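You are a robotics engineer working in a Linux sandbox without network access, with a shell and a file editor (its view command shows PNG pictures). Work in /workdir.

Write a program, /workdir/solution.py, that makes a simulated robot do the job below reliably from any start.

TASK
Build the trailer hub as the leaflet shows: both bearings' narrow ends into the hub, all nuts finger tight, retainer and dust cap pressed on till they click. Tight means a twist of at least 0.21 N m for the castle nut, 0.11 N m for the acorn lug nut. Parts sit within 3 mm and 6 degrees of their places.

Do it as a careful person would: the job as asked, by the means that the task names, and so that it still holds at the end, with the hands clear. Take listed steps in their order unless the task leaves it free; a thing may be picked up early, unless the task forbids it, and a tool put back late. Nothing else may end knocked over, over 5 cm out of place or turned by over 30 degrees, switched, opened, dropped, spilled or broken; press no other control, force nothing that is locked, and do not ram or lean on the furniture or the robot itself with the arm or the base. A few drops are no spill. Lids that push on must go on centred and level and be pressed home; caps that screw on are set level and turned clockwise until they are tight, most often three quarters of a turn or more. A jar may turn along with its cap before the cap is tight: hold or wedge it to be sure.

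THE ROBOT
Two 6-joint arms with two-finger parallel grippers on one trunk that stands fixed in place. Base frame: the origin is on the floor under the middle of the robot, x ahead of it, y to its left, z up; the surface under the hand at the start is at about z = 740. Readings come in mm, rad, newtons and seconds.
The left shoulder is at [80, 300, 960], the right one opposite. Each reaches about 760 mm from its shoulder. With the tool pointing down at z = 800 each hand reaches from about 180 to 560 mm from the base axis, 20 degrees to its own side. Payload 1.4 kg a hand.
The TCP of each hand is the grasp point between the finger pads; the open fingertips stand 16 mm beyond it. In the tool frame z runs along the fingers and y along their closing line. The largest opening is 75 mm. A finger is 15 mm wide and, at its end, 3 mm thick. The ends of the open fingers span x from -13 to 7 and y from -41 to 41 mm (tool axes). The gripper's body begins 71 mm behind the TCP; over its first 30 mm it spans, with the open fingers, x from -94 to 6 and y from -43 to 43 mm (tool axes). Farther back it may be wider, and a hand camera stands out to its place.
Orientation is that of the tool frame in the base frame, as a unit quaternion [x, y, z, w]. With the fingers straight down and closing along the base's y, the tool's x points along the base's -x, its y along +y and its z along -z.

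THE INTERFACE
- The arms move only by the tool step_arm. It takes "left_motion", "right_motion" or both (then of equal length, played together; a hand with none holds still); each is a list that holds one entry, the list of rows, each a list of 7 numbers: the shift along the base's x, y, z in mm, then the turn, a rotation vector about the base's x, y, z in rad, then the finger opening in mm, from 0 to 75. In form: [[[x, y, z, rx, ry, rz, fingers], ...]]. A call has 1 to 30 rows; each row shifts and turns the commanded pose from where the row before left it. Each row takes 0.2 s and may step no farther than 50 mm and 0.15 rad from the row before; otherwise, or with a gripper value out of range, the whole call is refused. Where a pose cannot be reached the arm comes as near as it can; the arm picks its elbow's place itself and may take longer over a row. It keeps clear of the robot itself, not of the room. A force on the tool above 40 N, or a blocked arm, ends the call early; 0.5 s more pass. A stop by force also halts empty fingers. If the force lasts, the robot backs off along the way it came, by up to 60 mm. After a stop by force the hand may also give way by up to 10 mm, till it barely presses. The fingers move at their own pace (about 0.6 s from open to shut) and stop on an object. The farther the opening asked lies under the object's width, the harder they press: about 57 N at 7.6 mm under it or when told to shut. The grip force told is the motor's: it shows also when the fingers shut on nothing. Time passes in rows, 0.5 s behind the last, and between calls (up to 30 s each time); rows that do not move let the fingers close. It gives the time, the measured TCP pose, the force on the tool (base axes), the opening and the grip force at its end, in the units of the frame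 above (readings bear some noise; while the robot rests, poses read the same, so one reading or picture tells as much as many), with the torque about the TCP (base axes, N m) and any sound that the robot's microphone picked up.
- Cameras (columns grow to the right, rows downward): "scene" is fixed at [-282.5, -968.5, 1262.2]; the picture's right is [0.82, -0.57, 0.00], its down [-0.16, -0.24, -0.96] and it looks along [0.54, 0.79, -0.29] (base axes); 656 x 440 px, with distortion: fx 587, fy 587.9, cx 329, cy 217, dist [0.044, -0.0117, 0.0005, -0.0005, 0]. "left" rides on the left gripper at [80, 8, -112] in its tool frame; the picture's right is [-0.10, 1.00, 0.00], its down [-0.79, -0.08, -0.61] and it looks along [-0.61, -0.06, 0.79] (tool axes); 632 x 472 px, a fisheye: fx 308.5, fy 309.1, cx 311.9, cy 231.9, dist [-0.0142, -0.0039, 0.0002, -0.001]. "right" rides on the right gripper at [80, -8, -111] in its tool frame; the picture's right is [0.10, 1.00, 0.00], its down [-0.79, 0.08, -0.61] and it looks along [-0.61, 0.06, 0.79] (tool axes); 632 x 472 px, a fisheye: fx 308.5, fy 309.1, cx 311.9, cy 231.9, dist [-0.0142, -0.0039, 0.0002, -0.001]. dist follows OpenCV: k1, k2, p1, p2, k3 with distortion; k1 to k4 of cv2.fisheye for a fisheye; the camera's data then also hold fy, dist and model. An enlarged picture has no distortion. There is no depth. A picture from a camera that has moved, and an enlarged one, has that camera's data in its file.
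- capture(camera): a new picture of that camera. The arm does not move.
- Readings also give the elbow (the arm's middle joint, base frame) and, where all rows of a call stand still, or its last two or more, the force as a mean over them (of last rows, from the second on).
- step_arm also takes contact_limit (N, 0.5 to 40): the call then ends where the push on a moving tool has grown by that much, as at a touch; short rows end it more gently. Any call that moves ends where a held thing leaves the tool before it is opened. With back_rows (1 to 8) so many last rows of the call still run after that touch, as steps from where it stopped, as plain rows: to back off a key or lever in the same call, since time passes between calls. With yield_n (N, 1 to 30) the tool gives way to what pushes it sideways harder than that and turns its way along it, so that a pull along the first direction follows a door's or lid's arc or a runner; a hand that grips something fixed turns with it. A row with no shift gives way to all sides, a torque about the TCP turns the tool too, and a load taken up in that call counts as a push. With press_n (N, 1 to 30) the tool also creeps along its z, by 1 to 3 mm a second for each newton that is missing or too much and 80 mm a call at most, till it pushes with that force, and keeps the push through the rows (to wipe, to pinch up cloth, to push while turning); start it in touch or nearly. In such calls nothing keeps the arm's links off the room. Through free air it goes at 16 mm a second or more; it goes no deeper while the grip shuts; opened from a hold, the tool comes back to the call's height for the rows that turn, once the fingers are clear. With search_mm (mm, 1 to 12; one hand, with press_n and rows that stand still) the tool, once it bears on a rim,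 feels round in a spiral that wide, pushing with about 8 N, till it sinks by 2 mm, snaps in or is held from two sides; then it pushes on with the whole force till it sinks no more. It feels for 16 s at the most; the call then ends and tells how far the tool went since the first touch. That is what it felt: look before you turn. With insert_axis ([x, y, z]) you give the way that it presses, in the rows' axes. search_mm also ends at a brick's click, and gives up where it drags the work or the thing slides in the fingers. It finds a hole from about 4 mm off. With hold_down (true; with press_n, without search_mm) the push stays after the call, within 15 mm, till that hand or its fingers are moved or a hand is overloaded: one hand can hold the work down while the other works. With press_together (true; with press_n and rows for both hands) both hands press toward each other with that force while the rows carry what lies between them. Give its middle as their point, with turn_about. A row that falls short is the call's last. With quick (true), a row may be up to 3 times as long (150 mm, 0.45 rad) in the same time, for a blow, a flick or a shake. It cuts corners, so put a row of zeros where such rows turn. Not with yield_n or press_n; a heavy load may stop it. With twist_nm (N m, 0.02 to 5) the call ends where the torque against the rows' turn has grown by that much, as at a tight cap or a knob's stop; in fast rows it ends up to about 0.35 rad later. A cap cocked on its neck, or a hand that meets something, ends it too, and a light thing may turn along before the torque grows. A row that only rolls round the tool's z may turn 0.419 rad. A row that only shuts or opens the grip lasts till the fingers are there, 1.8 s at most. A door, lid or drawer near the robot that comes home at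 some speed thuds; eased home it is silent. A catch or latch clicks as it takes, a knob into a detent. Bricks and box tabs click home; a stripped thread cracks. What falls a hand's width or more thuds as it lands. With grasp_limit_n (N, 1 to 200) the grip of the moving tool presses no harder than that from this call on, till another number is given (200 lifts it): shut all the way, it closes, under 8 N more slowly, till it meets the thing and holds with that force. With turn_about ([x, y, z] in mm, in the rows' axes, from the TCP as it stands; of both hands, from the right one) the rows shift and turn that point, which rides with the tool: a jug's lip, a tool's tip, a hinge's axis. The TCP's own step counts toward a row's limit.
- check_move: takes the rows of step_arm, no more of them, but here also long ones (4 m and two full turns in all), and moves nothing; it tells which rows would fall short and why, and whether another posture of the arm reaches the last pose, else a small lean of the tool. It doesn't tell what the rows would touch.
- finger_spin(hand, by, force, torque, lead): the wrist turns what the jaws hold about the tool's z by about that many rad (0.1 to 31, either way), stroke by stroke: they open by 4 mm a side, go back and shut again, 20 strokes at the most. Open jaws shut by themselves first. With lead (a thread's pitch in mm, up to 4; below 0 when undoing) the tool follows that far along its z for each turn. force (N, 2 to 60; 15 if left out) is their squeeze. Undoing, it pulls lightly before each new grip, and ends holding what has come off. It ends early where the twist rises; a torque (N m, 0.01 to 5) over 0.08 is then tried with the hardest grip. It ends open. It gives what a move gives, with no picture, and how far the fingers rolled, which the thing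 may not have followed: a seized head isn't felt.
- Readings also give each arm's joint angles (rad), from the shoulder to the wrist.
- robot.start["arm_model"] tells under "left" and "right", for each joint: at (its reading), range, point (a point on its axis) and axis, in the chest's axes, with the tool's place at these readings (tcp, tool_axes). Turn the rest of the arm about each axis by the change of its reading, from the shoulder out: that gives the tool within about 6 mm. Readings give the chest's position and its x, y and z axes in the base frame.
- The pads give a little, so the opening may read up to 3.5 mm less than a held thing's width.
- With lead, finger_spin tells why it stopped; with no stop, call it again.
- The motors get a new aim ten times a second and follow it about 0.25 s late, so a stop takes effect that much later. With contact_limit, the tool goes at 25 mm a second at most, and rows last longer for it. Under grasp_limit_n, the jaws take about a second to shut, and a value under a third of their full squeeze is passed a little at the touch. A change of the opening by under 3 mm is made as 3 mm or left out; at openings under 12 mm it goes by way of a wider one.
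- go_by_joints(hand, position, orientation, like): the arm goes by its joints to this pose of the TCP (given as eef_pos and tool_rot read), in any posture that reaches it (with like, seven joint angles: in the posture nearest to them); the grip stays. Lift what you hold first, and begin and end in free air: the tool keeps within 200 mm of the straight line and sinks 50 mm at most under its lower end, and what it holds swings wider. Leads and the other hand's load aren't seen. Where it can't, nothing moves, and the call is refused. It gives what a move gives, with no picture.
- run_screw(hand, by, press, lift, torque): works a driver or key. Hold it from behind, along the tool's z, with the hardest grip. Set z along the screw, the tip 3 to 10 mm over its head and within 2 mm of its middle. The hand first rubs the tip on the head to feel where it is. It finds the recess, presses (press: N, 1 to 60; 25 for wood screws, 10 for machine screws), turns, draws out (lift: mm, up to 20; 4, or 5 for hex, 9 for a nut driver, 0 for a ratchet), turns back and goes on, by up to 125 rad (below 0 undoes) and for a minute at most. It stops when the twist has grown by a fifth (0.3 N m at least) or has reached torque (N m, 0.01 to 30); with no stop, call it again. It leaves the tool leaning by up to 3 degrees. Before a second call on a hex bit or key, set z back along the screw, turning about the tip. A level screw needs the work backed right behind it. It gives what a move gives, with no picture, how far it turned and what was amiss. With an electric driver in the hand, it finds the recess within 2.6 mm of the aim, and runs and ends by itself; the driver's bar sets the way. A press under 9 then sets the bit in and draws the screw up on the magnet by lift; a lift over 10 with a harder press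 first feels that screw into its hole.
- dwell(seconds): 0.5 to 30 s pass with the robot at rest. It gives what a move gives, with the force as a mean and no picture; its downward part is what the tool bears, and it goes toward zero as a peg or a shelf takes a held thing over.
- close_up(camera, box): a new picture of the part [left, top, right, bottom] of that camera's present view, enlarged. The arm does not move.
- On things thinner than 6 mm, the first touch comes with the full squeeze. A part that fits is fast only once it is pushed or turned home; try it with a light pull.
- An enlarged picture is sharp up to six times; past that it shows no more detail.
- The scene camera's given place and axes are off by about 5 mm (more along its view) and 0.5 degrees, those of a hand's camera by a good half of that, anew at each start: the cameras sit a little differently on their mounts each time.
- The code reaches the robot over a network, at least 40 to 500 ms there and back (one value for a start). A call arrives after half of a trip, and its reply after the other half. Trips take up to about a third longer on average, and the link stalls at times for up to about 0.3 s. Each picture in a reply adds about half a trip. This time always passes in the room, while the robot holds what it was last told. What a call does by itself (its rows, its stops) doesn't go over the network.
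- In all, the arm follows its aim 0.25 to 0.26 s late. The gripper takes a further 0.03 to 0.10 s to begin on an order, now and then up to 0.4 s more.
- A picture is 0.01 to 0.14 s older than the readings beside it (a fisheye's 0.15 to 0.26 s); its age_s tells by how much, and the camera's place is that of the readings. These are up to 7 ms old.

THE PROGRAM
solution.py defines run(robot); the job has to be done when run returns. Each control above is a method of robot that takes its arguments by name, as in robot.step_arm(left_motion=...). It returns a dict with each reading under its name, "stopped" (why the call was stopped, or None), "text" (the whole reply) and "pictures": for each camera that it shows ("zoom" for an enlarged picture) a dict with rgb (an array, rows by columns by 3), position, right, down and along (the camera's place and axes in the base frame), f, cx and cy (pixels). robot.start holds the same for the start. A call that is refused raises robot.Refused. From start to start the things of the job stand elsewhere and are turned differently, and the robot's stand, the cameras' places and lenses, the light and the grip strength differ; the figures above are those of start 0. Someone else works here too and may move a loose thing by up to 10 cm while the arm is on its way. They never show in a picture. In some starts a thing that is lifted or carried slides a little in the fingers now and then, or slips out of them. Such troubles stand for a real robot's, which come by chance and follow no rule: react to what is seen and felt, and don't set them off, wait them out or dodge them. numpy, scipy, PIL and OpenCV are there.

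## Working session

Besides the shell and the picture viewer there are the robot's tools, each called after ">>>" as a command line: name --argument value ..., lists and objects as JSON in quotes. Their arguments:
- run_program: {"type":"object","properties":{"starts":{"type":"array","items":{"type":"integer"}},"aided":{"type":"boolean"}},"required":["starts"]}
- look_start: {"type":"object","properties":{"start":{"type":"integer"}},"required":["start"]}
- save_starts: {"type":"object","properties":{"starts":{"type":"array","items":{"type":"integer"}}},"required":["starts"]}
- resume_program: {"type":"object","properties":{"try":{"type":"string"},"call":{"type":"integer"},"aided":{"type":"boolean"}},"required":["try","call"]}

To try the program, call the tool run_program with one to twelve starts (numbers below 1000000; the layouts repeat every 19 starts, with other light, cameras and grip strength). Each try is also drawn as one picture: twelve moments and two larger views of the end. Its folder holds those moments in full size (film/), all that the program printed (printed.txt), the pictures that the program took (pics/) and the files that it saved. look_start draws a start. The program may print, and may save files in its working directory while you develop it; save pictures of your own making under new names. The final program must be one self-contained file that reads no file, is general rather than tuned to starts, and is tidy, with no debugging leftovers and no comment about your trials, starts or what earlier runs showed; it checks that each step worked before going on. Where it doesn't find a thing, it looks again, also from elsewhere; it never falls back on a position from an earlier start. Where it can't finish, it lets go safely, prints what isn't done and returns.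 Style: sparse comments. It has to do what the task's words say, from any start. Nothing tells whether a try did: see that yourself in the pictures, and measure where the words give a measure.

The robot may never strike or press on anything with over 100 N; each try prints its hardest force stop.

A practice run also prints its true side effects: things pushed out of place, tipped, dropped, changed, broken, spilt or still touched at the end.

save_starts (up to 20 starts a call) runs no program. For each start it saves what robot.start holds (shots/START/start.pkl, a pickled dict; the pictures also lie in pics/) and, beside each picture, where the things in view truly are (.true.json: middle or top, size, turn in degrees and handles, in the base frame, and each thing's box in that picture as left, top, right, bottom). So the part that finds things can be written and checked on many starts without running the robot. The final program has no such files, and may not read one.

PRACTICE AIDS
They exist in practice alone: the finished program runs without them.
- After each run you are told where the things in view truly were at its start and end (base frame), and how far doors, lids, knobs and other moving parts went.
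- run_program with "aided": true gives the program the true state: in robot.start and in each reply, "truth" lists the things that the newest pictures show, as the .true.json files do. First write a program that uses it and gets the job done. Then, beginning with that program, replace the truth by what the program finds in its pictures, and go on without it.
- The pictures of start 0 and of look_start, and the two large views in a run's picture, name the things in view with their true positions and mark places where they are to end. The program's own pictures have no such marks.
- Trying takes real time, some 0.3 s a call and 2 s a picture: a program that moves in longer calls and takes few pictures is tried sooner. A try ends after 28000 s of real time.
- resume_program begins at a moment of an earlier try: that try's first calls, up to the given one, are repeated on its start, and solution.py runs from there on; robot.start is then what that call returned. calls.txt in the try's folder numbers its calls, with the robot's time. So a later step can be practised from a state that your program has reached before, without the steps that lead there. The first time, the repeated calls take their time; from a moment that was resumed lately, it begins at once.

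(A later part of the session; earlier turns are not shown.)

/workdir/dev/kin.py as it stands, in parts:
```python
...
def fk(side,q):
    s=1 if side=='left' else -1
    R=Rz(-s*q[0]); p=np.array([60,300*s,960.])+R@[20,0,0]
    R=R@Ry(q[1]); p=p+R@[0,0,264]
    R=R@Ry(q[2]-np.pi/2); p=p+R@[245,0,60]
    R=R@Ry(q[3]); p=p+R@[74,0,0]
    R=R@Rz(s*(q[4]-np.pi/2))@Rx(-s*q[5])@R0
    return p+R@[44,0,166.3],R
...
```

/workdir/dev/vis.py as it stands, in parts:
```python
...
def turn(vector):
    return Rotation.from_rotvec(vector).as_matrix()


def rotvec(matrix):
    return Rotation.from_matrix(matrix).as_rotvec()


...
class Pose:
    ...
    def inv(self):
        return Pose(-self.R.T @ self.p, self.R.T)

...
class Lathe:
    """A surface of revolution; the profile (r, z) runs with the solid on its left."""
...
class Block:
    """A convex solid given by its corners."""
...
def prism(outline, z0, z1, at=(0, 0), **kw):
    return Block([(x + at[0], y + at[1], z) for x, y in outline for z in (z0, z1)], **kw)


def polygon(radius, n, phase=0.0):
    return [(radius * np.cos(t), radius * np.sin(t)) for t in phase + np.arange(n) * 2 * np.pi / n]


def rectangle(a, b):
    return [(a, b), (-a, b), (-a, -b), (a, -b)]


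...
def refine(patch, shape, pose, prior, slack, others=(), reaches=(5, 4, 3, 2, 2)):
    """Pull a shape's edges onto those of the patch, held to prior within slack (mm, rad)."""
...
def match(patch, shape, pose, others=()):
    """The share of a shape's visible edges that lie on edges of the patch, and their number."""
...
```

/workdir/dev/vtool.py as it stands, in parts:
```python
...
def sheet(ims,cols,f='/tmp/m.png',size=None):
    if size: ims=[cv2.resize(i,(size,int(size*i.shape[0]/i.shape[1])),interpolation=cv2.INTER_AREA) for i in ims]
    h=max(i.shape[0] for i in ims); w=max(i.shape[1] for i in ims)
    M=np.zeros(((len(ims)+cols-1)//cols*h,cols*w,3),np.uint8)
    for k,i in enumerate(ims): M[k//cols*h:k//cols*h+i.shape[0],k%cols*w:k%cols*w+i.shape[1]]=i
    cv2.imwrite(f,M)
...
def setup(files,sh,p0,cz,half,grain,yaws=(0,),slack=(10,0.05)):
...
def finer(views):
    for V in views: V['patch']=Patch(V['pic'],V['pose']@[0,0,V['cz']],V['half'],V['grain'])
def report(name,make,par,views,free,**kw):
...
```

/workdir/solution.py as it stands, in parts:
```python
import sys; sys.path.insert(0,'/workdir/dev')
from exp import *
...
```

View /tmp/m.png

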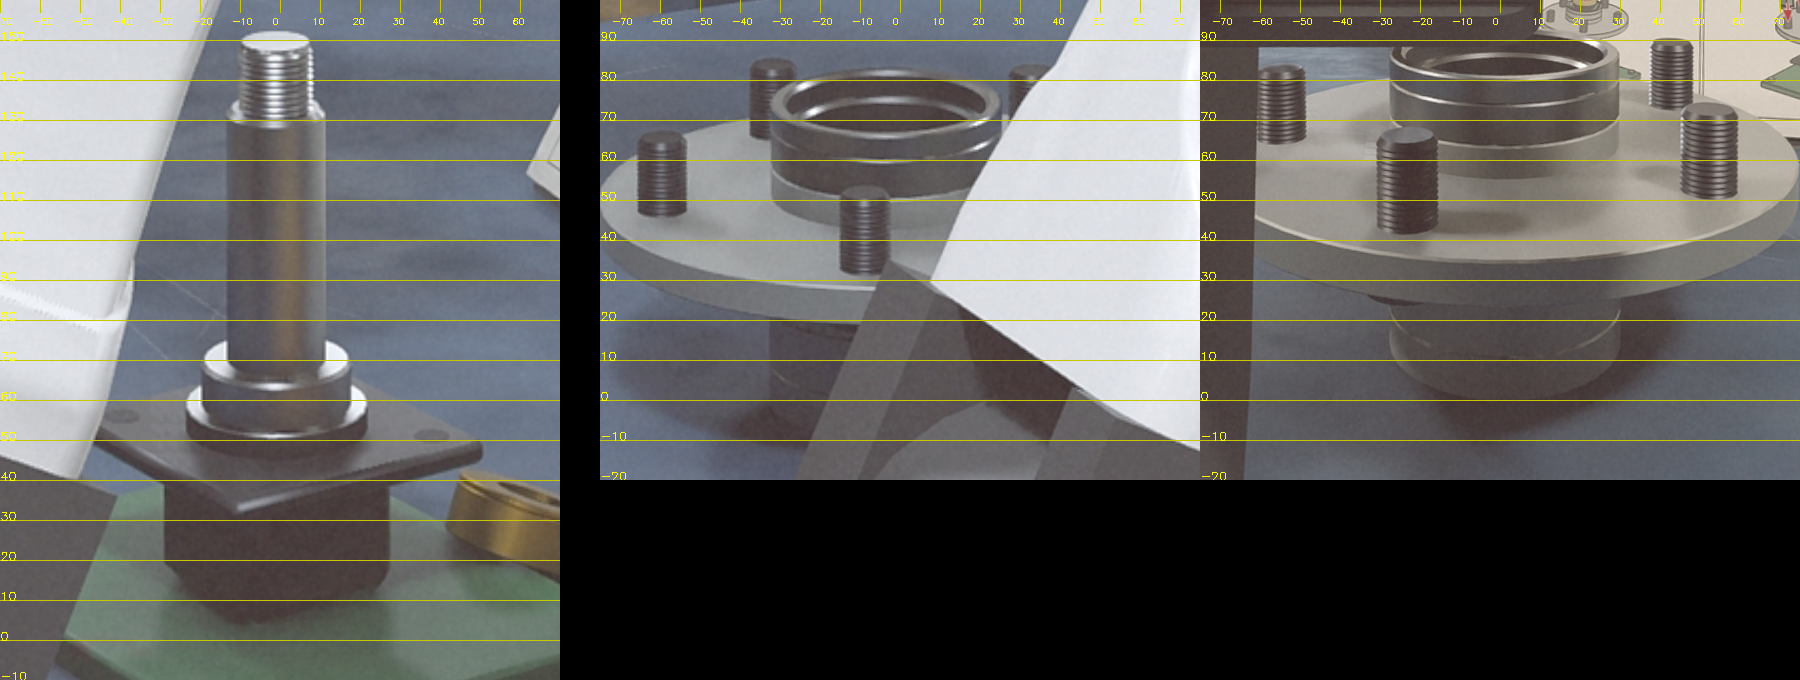

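```bash
cd /workdir; cat > /tmp/a.py <<'E'
import sys; sys.path.insert(0,'/workdir/dev')
from vtool import *
A='/workdir/runs/006_start0/'; B='/workdir/runs/007_start1/'; C='/workdir/runs/007_start2/'
FL=turn(np.pi*X); IM=[]
def go(name,make,par,files,p0,cz,half,grain,fixed,yaws=(0,),n=4,**kw):
    v=setup(files,make(**par),p0,cz,half,grain,yaws)
    par,ims=report(name,make,par,v,[k for k in par if k not in fixed],**kw); IM.extend(ims[:n]); return v
def stand(a=60,b=75,hp=10,ba=50,bb=65,br=6.5,bh=14,t=22,f=38,f0=50,f1=55,r1=22.7,z1=58,r2=18.8,z2=69,r3=12.6,z3=130,c3=1,r4=9.3,z4=149,c4=1.2):
    o=[prism(rectangle(a,b),0,hp,step=3),prism(rectangle(t,t),hp,f0,drawn=False),prism(rectangle(f,f),f0,f1,step=3),
       Lathe([(r1,f1),(r1,z1),(r2,z1),(r2,z2),(r3,z2),(r3,z3),(r3-c3,z3+c3),(r4,z3+c3),(r4,z4-c4),(r4-c4,z4),(0,z4)])]
    o+=[Lathe([(br,hp),(br,bh),(0,bh)],at=xy,faint=(0,),step=3) for xy in rectangle(ba,bb)]
    return o
par=dict(a=60,b=75,hp=10,ba=50,bb=65,br=6,bh=14,t=22,f=38,f0=50,f1=55,r1=22.7,z1=58,r2=18.8,z2=69,r3=12.6,z3=130,c3=1,r4=9.3,z4=149,c4=1.2)
fs=sorted(glob.glob(C+'*_stand.pkl'))[:12]
v=go('stand',stand,par,fs,Pose([395,240,740]),60,115,.4,['t','b'],yaws=np.radians([-8,-6,-4,-2,0,2,4]),sig=3,n=8)
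sheet(IM,4,size=480)
E
python3 /tmp/a.py
```

```text
stand a=59.98, b=75.00, hp=7.26, ba=49.54, bb=64.46, br=5.21, bh=11.62, t=22.00, f=38.11, f0=44.32, f1=46.49, r1=23.10, z1=53.70, r2=19.10, z2=64.05, r3=12.47, z3=126.32, c3=-0.10, r4=8.46, z4=144.83, c4=0.02
    0.72 [-0.36  9.63  5.7 ] [0.61 1.13 0.87]
    0.64 [ 3.57 10.15  9.94] [0.56 0.44 0.49]
    0.69 [-1.95 10.48  5.88] [0.33 2.02 0.61]
    0.71 [ 3.2  12.68  8.18] [0.68 0.88 0.74]
    0.66 [-4.66 17.25  4.83] [0.99 1.18 0.17]
    0.69 [-0.28 12.04  6.9 ] [0.5  1.14 0.83]
    0.69 [ 3.99 10.33  8.01] [ 0.23  0.36 -0.97]
    0.69 [-8.31 14.64  3.04] [ 0.6   2.04 -1.34]
    0.73 [-1.24 10.64  5.8 ] [0.61 1.37 0.93]
    0.58 [-4.06 10.43 -0.31] [0.16 1.92 1.39]
    0.72 [-0.21 12.49  5.29] [0.38 1.83 1.13]
    0.64 [-2.46  7.9   1.84] [0.02 1.51 0.92]
```

View /tmp/m.png

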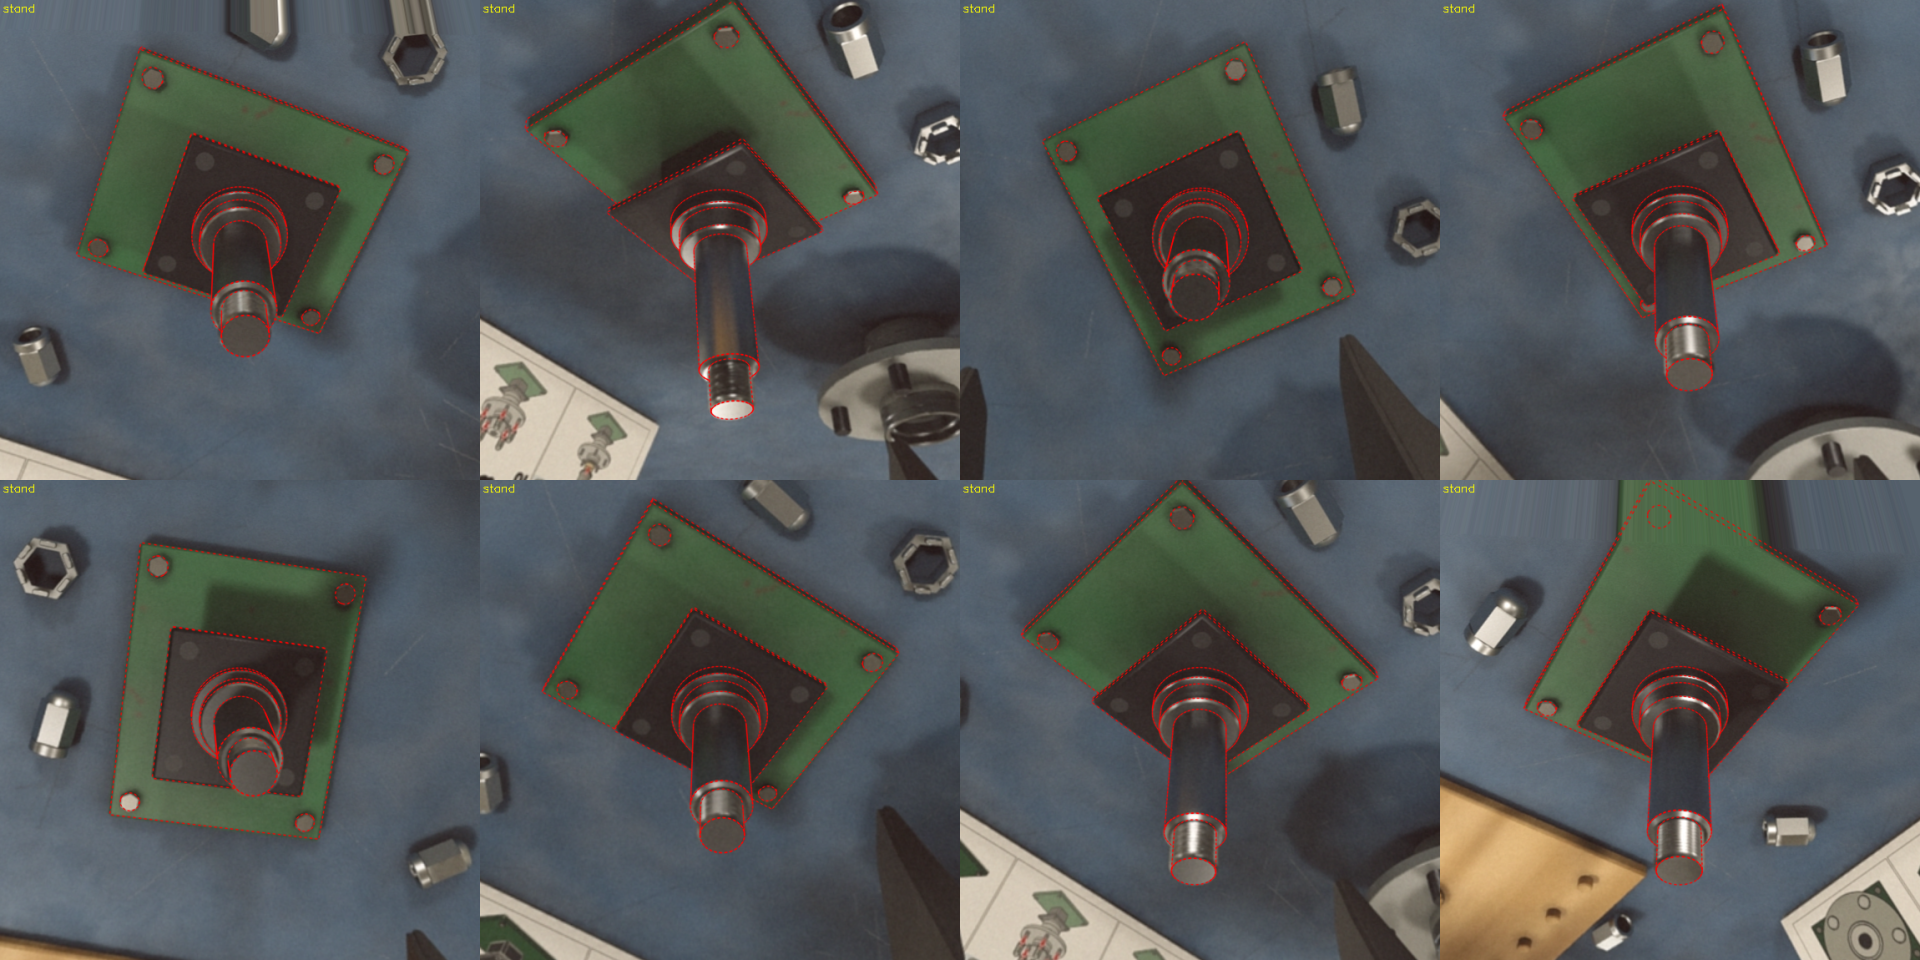

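```bash
cd /workdir; cat > /tmp/hd.py <<'E'
import sys; sys.path.insert(0,'/workdir/dev')
from vtool import *
A='/workdir/runs/006_start0/'; B='/workdir/runs/007_start1/'; C='/workdir/runs/007_start2/'
FL=turn(np.pi*X); IM=[]
def go(name,make,par,files,p0,cz,half,grain,fixed,yaws=(0,),n=4,**kw):
    v=setup(files,make(**par),p0,cz,half,grain,yaws)
    par,ims=report(name,make,par,v,[k for k in par if k not in fixed],**kw); IM.extend(ims[:n]); return v
E
cat /tmp/hd.py > /tmp/a.py; cat >> /tmp/a.py <<'E'
def stand(a=60,b=75,h0=2,hp=10,ba=50,bb=65,br=6.5,bh=14,t=22,f=38,f0=50,f1=55,r1=22.7,z1=58,r2=18.8,z2=69,r3=12.6,z3=130,r4=9.3,z4=149,c4=1.2,da=28,dr=4.5,fz=50):
    o=[prism(rectangle(a,b),h0,hp,step=3),prism(rectangle(t,t),hp,f0,drawn=False),prism(rectangle(f,f),f0,f1,step=3),
       Lathe([(r1,fz),(r1,z1),(r2,z1),(r2,z2),(r3,z2),(r3,z3),(r4,z3),(r4,z4-c4),(r4-c4,z4),(0,z4)],step=1.5)]
    o+=[Lathe([(br,bh),(0,bh)],at=xy,step=3) for xy in rectangle(ba,bb)]
    o+=[Lathe([(dr,fz),(0,fz)],at=xy,step=3,solid=False) for xy in rectangle(da,da)]
    return o
par=dict(a=60,b=75,h0=1,hp=10,ba=49.5,bb=64.5,br=5.2,bh=14.4,t=22,f=38,f0=44,f1=49.3,fz=50,r1=23.1,z1=56.4,r2=19.1,z2=66.8,r3=12.5,z3=129,r4=9.4,z4=147.6,c4=1.0,da=28,dr=4.3)
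fs=sorted(glob.glob(C+'*_stand.pkl'))[2:20]+[(A+f's0{k}_stand.pkl',Pose([445,97,740])) for k in (12,15,18,21)]+[(A+f's0{k}_standt.pkl',Pose([445,97,740])) for k in ()]
v=go('stand',stand,par,fs,Pose([395,250,740]),70,110,.35,['t','b','hp'],yaws=np.radians([-4,-2,0,2,4]),sig=2,n=0)
def hub(R=71.3,z0=45,z1=53,rp=29,zs=59,zl=68,h=75,c=.7,r1=25.3,z2=69,r2=22,z3=60,r3=14.5,pc=57.15,rs=6.3,zt=74,cs=1.2):
    o=[Lathe([(r3,0),(29,0),(29,z0),(R,z0),(R,z1),(rp,z1),(rp,zs),(rp,zl),(rp,h-c),(rp-c,h),(r1,h),(r1,z2),(r2,z2),(r2,z3),(r3,z3),(r3,0)],step=2.5)]
    return o+[Lathe([(rs,z1),(rs,zt-cs),(rs-cs,zt),(0,zt)],at=xy) for xy in polygon(pc,5)]
par=dict(R=71.3,z0=45,z1=53,rp=29,zs=59,zl=68,h=75,c=.7,r1=25.3,z2=69,r2=22,z3=60.5,r3=14.5,pc=57.15,rs=6.3,zt=74,cs=1.2)
fs=[(A+f's00{k}_hub.pkl',Pose([389,363,740])) for k in (1,4,7)]+[B+f's0{k}_hub.pkl' for k in (10,11)]
v=go('hub',hub,par,fs,Pose([520,395,740]),58,80,.25,['pc','h'],yaws=np.radians(np.arange(0,72,3)),sig=2,n=4)
def lug(R=10.9,rc=10.4,c=1,z1=6,z2=7,z3=26.5,rd=9.3,H=34,ri=6.8):
    t=np.linspace(0,np.pi/2,6)
    return [Lathe([(ri,z1),(ri,0),(rc-c,0),(rc,c),(rc,z1),(ri,z1)],faint=(0,),step=1.2),prism(polygon(R,6),z2,z3,step=1.2),Lathe([(rd*np.cos(a),z3+(H-z3)*np.sin(a)) for a in t[:-1]]+[(0,H)],faint=(1,2,3,4),step=1.2)]
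def lp(c,yaw): 
    R=turn(np.radians(yaw-90)*Z)@turn(np.radians(93)*Y)@turn(np.pi/6*Z); return Pose(np.array(c)-17*R[:,2],R)
par=dict(R=10.9,rc=10.4,c=1,z1=6,z2=7,z3=26.5,rd=9.3,H=34,ri=6.8)
fs=[(B+'s008_lug.pkl',lp([335,65,750],42)),(B+'s009_lug.pkl',lp([335,65,750],42)),(B+'s014_lug.pkl',lp([428,178,750],2)),(A+'s035_lug.pkl',lp([369,-117,760],5))]
v=go('lug',lug,par,fs,None,17,24,.1,['R'],sig=1,n=4)
sheet(IM,4,size=490)
E
python3 /tmp/a.py | grep -v '^    0.[67]'
```

```text
stand a=59.97, b=75.00, h0=2.53, hp=10.00, ba=49.26, bb=64.33, br=5.10, bh=14.60, t=22.00, f=38.31, f0=48.37, f1=48.83, fz=52.17, r1=23.18, z1=57.52, r2=19.08, z2=68.01, r3=12.42, z3=130.88, r4=9.33, z4=149.26, c4=1.00, da=28.09, dr=4.43
hub R=71.94, z0=44.22, z1=52.40, rp=28.86, zs=60.78, zl=70.31, h=75.00, c=-0.11, r1=24.81, z2=68.44, r2=22.04, z3=60.23, r3=14.60, pc=57.15, rs=6.10, zt=70.49, cs=0.97
lug R=10.90, rc=9.89, c=-0.01, z1=6.00, z2=6.54, z3=27.20, rd=9.37, H=34.44, ri=7.51
    0.41 [  0.79 -14.28  -3.23] [-2.97 -0.6  -1.47]
    0.56 [ 3.9  -6.72  1.9 ] [-2.55 -2.6  -1.59]
```

View /tmp/m.png

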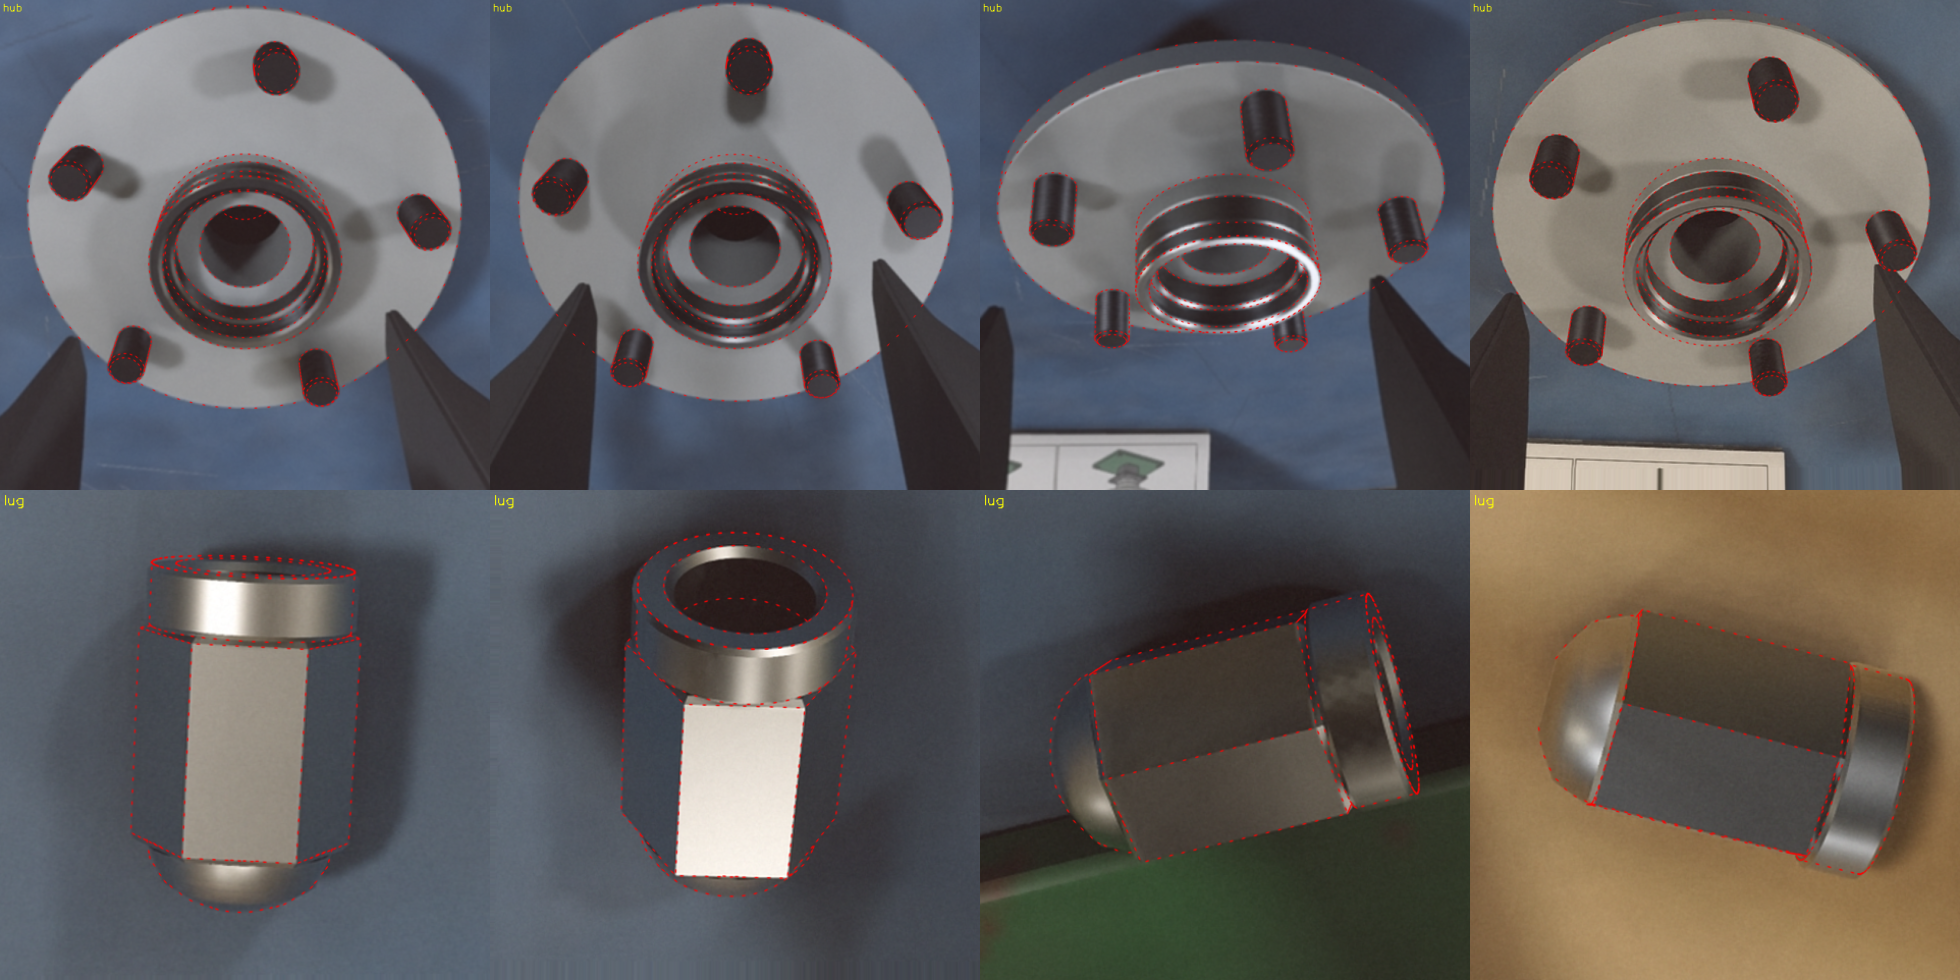

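```bash
cd /workdir; cat > dev/shapes.py <<'E'
from vis import *
SEAL = [Lathe([(20.3, 0), (25, 0), (25, 9.6), (22, 9.6), (20.3, 9.6), (19.3, 8.6), (19.3, 1), (20.3, 0)], faint=(5, 6))]
BEARING = [Lathe([(13.95, 0), (21.5, 0), (21.5, 2), (19.5, 2), (17.6, 13), (18.05, 13), (18.05, 14.5), (13.95, 14.5),
                  (12.9, 13.5), (12.9, 1), (13.95, 0)], faint=(3, 4, 5))]
WASHER = [Lathe([(10, 0), (18.5, 0), (18.5, 3), (10, 3), (10, 0)])]
RETAINER = [Lathe([(17.5, 0), (20, 0), (20, 14), (19.65, 14.4), (10, 14.4), (10, 13), (17.5, 13), (17.5, 0)], faint=(2, 5, 6))]
CAP = [Lathe([(23, 0), (24.5, 0), (24.5, 4), (27.5, 4), (27.5, 5.2), (24.5, 5.2), (24.5, 29.7), (23.3, 33.7),
              (11.85, 36), (0, 36)], faint=(2, 3, 6))]
CASTLE = [prism(polygon(16.5, 6), 0, 12.5, step=1.2), prism(polygon(11.7, 6), 12.4, 12.5, step=1.2, solid=False),
          *(Block([turn((k + 0.5) * np.pi / 3 * Z) @ [x, y, z] for x in (11.5, 13.9) for y in (-3.9, 3.9)
                   for z in (12.5, 16.3)], step=3.8) for k in range(6))]
LUG = [Lathe([(6.6, 6), (6.6, 0.9), (7.5, 0), (9.9, 0), (10.4, 0.5), (10.4, 6), (6.6, 6)], faint=(0, 4), step=1.5),
       prism(polygon(10.9, 6), 6.6, 27.2, step=1.2),
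       Lathe([(9.3, 27.2), (8.8, 29.4), (7.5, 31.4), (5.4, 33), (2.9, 34), (0, 34.3)], faint=(1, 2, 3, 4), step=1.5)]
STUDS = np.array([(x, y, 70.5) for x, y in polygon(57.15, 5)])
HUB = [Lathe([(14.6, 0), (29, 0), (29, 44.3), (71.9, 44.3), (71.9, 52.4), (28.9, 52.4), (28.9, 60.8), (28.9, 75),
              (24.8, 75), (24.8, 68.5), (22, 68.5), (22, 60.2), (14.6, 60.2), (14.6, 0)], faint=(0, 2, 5), step=2.5),
       *(Lathe([(6.1, 52.4), (6.1, 69.5), (5.1, 70.5), (0, 70.5)], at=stud[:2], faint=(1, 2)) for stud in STUDS)]
STAND = [prism(rectangle(60, 75), 9.9, 10, step=4), prism(rectangle(60, 75), 0, 9.9, drawn=False),
         prism(rectangle(22, 22), 10, 46, drawn=False), prism(rectangle(38.3, 38.3), 48.5, 48.7, step=4),
         Lathe([(23.2, 52), (23.2, 57.5), (19.1, 57.5), (19.1, 68), (12.45, 68), (12.45, 130.9), (9.35, 130.9),
                (9.35, 148.3), (8.35, 149.3), (0, 149.3)], faint=(0, 7)),
         *(Lathe([(5.1, 14.6), (0, 14.6)], at=xy, step=3) for xy in rectangle(49.3, 64.3))]
E
cat /tmp/hd.py > /tmp/a.py; cat >> /tmp/a.py <<'E'
from shapes import *
from kin import fk
from scipy.optimize import least_squares
fs=sorted(glob.glob(C+'*_stand.pkl')+glob.glob(C+'*_standb.pkl'))
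v=setup(fs,STAND,Pose([395,250,742]),70,110,.35,np.radians([-2,0,2]),slack=(10,0.08))
finer(v); obs=[]
for V in v:
    p=refine(V['patch'],STAND,V['pose'],V['prior'],(20,.2)); d=V['pic'].data
    tool=Pose(d['tcp'],d['R']); m=match(V['patch'],STAND,p)[0]
    obs.append((d['q'],tool.inv@V['pic'].pose,V['pic'].pose.inv@p,V['f'][-14:-4],p))
pickle.dump(obs,open('/tmp/obs.pkl','wb'))
for o in obs:
    if 'standb' in o[3] or o is obs[3]: print(o[3],o[0],o[4]@[0,0,149],np.degrees(rotvec(o[4].R)))
def torques(q):
    # gravity moment arms for joints 2,3,4,5,6
    def h(q):
        p,R=fk('left',q); return (p+R@[-30,0,-110])[2]
    return np.array([(h(q+e*1e-4)-h(q))/1e-4 for e in np.eye(6)])/400
def res(x,mode):
    out=[]
    S=Pose(x[:3],turn(x[3]*Z)); Cm=Pose(x[4:7],turn(x[7:10]))
    for q,mount,cs,_,_ in obs:
        t=torques(q)
        dq=x[10:16]+(x[16:22]*t if mode>0 else 0)+(x[22:28]*np.tanh(t*30) if mode>1 else 0)
        P=Pose(*fk('left',q+dq))@mount@Cm@cs
        out.append(np.r_[(P@[0,0,149]-S@[0,0,149]),200*rotvec(P.R@S.R.T)])
    return np.r_[np.ravel(out),x[4:7]/3,x[7:10]/.005,x[10:]/.05]
for mode in (0,1,2):
    x=least_squares(res,np.r_[395,250,740,np.zeros(25)],args=(mode,),loss='soft_l1').x
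    r=res(x,mode)[:6*len(obs)].reshape(-1,6)
    print(mode,x[:3],'cam',x[4:7],np.degrees(x[7:10]),'\n  off',np.degrees(x[10:16]),'comp',np.degrees(x[16:22]),'bl',np.degrees(x[22:28]),'\n  rms',r[:,:3].std(0),np.degrees(r[:,3:].std(0)/200))
E
python3 /tmp/a.py
```

```text
s007_stand [0.42 0.3  1.38 1.51 1.97 1.66] [400.1  249.97 893.59] [1.27 0.7  0.71]
008_standb [0.43 0.28 1.38 1.51 2.   1.68] [400.14 249.5  892.77] [1.   0.88 0.64]
009_standb [0.45 0.29 1.39 1.49 2.   1.68] [400.85 248.45 893.48] [1.02 0.49 0.65]
014_standb [-0.17  0.05  1.79  1.19  1.04 -1.11] [391.8  253.6  888.24] [0.1  1.41 1.33]
015_standb [-0.18  0.08  1.75  1.22  1.01 -1.13] [391.42 252.42 888.08] [0.29 1.4  1.16]
020_standb [ 0.24 -0.49  2.35  0.57  1.64  0.33] [392.83 250.33 888.05] [0.01 0.79 1.31]
021_standb [ 0.23 -0.47  2.31  0.6   1.62  0.3 ] [393.5  248.89 888.16] [0.03 0.68 1.37]
026_standb [0.53 0.03 1.64 1.37 2.04 1.61] [399.18 250.1  892.45] [0.86 0.43 0.81]
027_standb [0.52 0.07 1.61 1.39 2.01 1.59] [399.99 249.32 893.27] [0.95 0.11 0.76]
032_standb [-0.14 -0.23  1.88  1.16  1.16 -0.63] [390.57 252.41 887.08] [-0.05  1.39  1.  ]
033_standb [-0.15 -0.2   1.84  1.19  1.13 -0.65] [390.45 251.23 887.25] [0.08 1.42 0.85]
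0 [400.99 250.82 738.78] cam [ 3.56 -0.92  4.75] [ 0.11 -0.06 -0.08] 
  off [-0.34 -0.59  0.57 -1.11 -0.71 -1.03] comp [0. 0. 0. 0. 0. 0.] bl [0. 0. 0. 0. 0. 0.] 
  rms [1.29 0.98 1.  ] [0.16 0.31 0.25]
1 [402.54 250.53 735.59] cam [ 3.47 -2.95  6.35] [ 0.06 -0.04 -0.06] 
  off [-0.37 -0.07  0.73 -1.37 -0.74 -1.04] comp [-0.    0.39  0.36 -1.73 -0.48 -0.4 ] bl [0. 0. 0. 0. 0. 0.] 
  rms [1.27 0.97 0.97] [0.16 0.26 0.26]
2 [402.91 250.64 733.79] cam [ 3.52 -3.43  6.74] [ 0.03 -0.03 -0.06] 
  off [-0.39  0.    0.35 -1.63 -0.75 -0.96] comp [ 0.    0.39  0.   -0.31  0.26 -0.03] bl [ 0.   -0.   -0.35 -0.2  -0.06 -1.04] 
  rms [1.17 0.97 0.95] [0.16 0.23 0.24]
```

```bash
cd /workdir && ls -la . dev runs && cat solution.py
```

```text
.:
total 36
drwxr-xr-x  7 agent agent 4096 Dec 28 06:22 .
drwxr-xr-x 22 root  root  4096 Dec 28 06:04 ..
drwxr-xr-x  3 agent agent 4096 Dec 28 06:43 dev
drwxr-xr-x  2 agent agent 4096 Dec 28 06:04 pics
drwxr-xr-x 10 agent agent 4096 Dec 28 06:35 runs
drwxr-xr-x 21 agent agent 4096 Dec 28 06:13 shots
-rw-r--r--  1 agent agent 2415 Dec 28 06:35 solution.py
drwxr-xr-x  3 agent agent 4096 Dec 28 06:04 start0

dev:
total 60
drwxr-xr-x 3 agent agent  4096 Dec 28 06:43 .
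drwxr-xr-x 7 agent agent  4096 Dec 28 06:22 ..
drwxr-xr-x 2 agent agent  4096 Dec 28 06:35 __pycache__
-rw-r--r-- 1 agent agent  2040 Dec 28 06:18 base0.py
-rw-r--r-- 1 agent agent  1045 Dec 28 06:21 cam.py
-rw-r--r-- 1 agent agent  3263 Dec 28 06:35 exp.py
-rw-r--r-- 1 agent agent  1714 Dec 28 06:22 kin.py
-rw-r--r-- 1 agent agent   648 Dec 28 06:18 mont.py
-rw-r--r-- 1 agent agent  2164 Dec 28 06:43 shapes.py
-rw-r--r-- 1 agent agent 14255 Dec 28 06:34 vis.py
-rw-r--r-- 1 agent agent  5326 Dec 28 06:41 vtool.py

runs:
total 40
drwxr-xr-x 10 agent agent 4096 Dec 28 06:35 .
drwxr-xr-x  7 agent agent 4096 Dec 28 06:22 ..
drwxr-xr-x  4 agent agent 4096 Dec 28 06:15 002_start0
drwxr-xr-x  4 agent agent 4096 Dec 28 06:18 003_start0
drwxr-xr-x  4 agent agent 4096 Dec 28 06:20 004_start0
drwxr-xr-x  4 agent agent 4096 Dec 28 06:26 005_start0
drwxr-xr-x  4 agent agent 4096 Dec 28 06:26 005_start5
drwxr-xr-x  4 agent agent 4096 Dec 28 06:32 006_start0
drwxr-xr-x  4 agent agent 4096 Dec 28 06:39 007_start1
drwxr-xr-x  4 agent agent 4096 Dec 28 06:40 007_start2
import sys; sys.path.insert(0,'/workdir/dev')
from exp import *
def run(robot):
    L=Arm(robot,'left'); R=Arm(robot,'right')
    T=robot.start['truth']
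    tr={t['name']:np.array(t['centre']) for t in T}
    first=abs(robot.start['left_eef_pos'][0]-397.6)<5
    if first:
        L.move([400,300,940])
        for n,P,rad in (('castle',[396,245,748],20),('ret',[336,168,747],22),('cap',[359,431,758],32),('lug',[335,65,750],20),('hub',[520,395,777],75)):
            big=rad>50
            view(L,n,P,230 if big else 190,8,rad,off=8)
            view(L,n,P,240 if big else 170,35,rad,off=25)
            view(L,n,P,260 if big else 220,55,rad,off=40)
            if big: view(L,n,P,280,70,rad,off=45); view(L,'hubc',[520,395,805],160,15,30,off=15); view(L,'hubc',[520,395,805],160,35,30,off=25)
        view(L,'castle',[396,245,748],270,62,20,off=50,az=-1.0)
        view(L,'lug',[428,178,750],200,40,20,off=30,az=-0.2)
        L.move([380,350,950],DOWN)
        R.move([400,-250,900])
        for n,P,rad in (('b2',[428,-222,757],24),('wash',[514,-218,759],22)):
            view(R,n,P,190,8,rad,off=8); view(R,n,P,170,35,rad); view(R,n,P,230,55,rad,off=40)
    else:
        L.move([305,298,950])
        S=np.array([395,240,740.])
        view(L,'seal',[244,370,745],190,8,27,off=8); view(L,'seal',[244,370,745],190,35,27,off=30)
        L.move([330,280,950],DOWN)
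        rng=np.random.default_rng(0); k=0
        while k<22:
            az=rng.uniform(-1.7,1.7); elev=rng.uniform(12,65); off=rng.uniform(12,28)
            p,Rm=lookpose('left',S+[0,0,70],rng.uniform(240,310),elev,az,off)
            if not ok('left',p,Rm) or p[2]<915: continue
            k+=1
            L.move(p,Rm,still=2)
            if k==1: shot(L,'standw'); c=L.cam; L.mount=(L.rot().T@(c['position']-L.pos()),[L.rot().T@c[k] for k in ('right','down','along')])
            L.cam=dict(L.cam,position=L.pos()+L.rot()@L.mount[0],**{k:L.rot()@v for k,v in zip(('right','down','along'),L.mount[1])})
            shot(L,'stand',S+[0,0,60],125)
            if k%4==0:
                for sg in (1,-1):
                    q=ik('left',p,Rm)+sg*0.06*np.array([1,-1,1,-1,1,1])
                    L.move(*fk('left',q)); L.move(p,Rm,still=2); shot(L,'standb',S+[0,0,60],125)
        L.move([350,300,950],DOWN)
        view(R,'b1',[337,-32,757],190,8,24,off=8); view(R,'b1',[337,-32,757],170,35,24); view(R,'b1',[337,-32,757],230,55,24,off=40)
```

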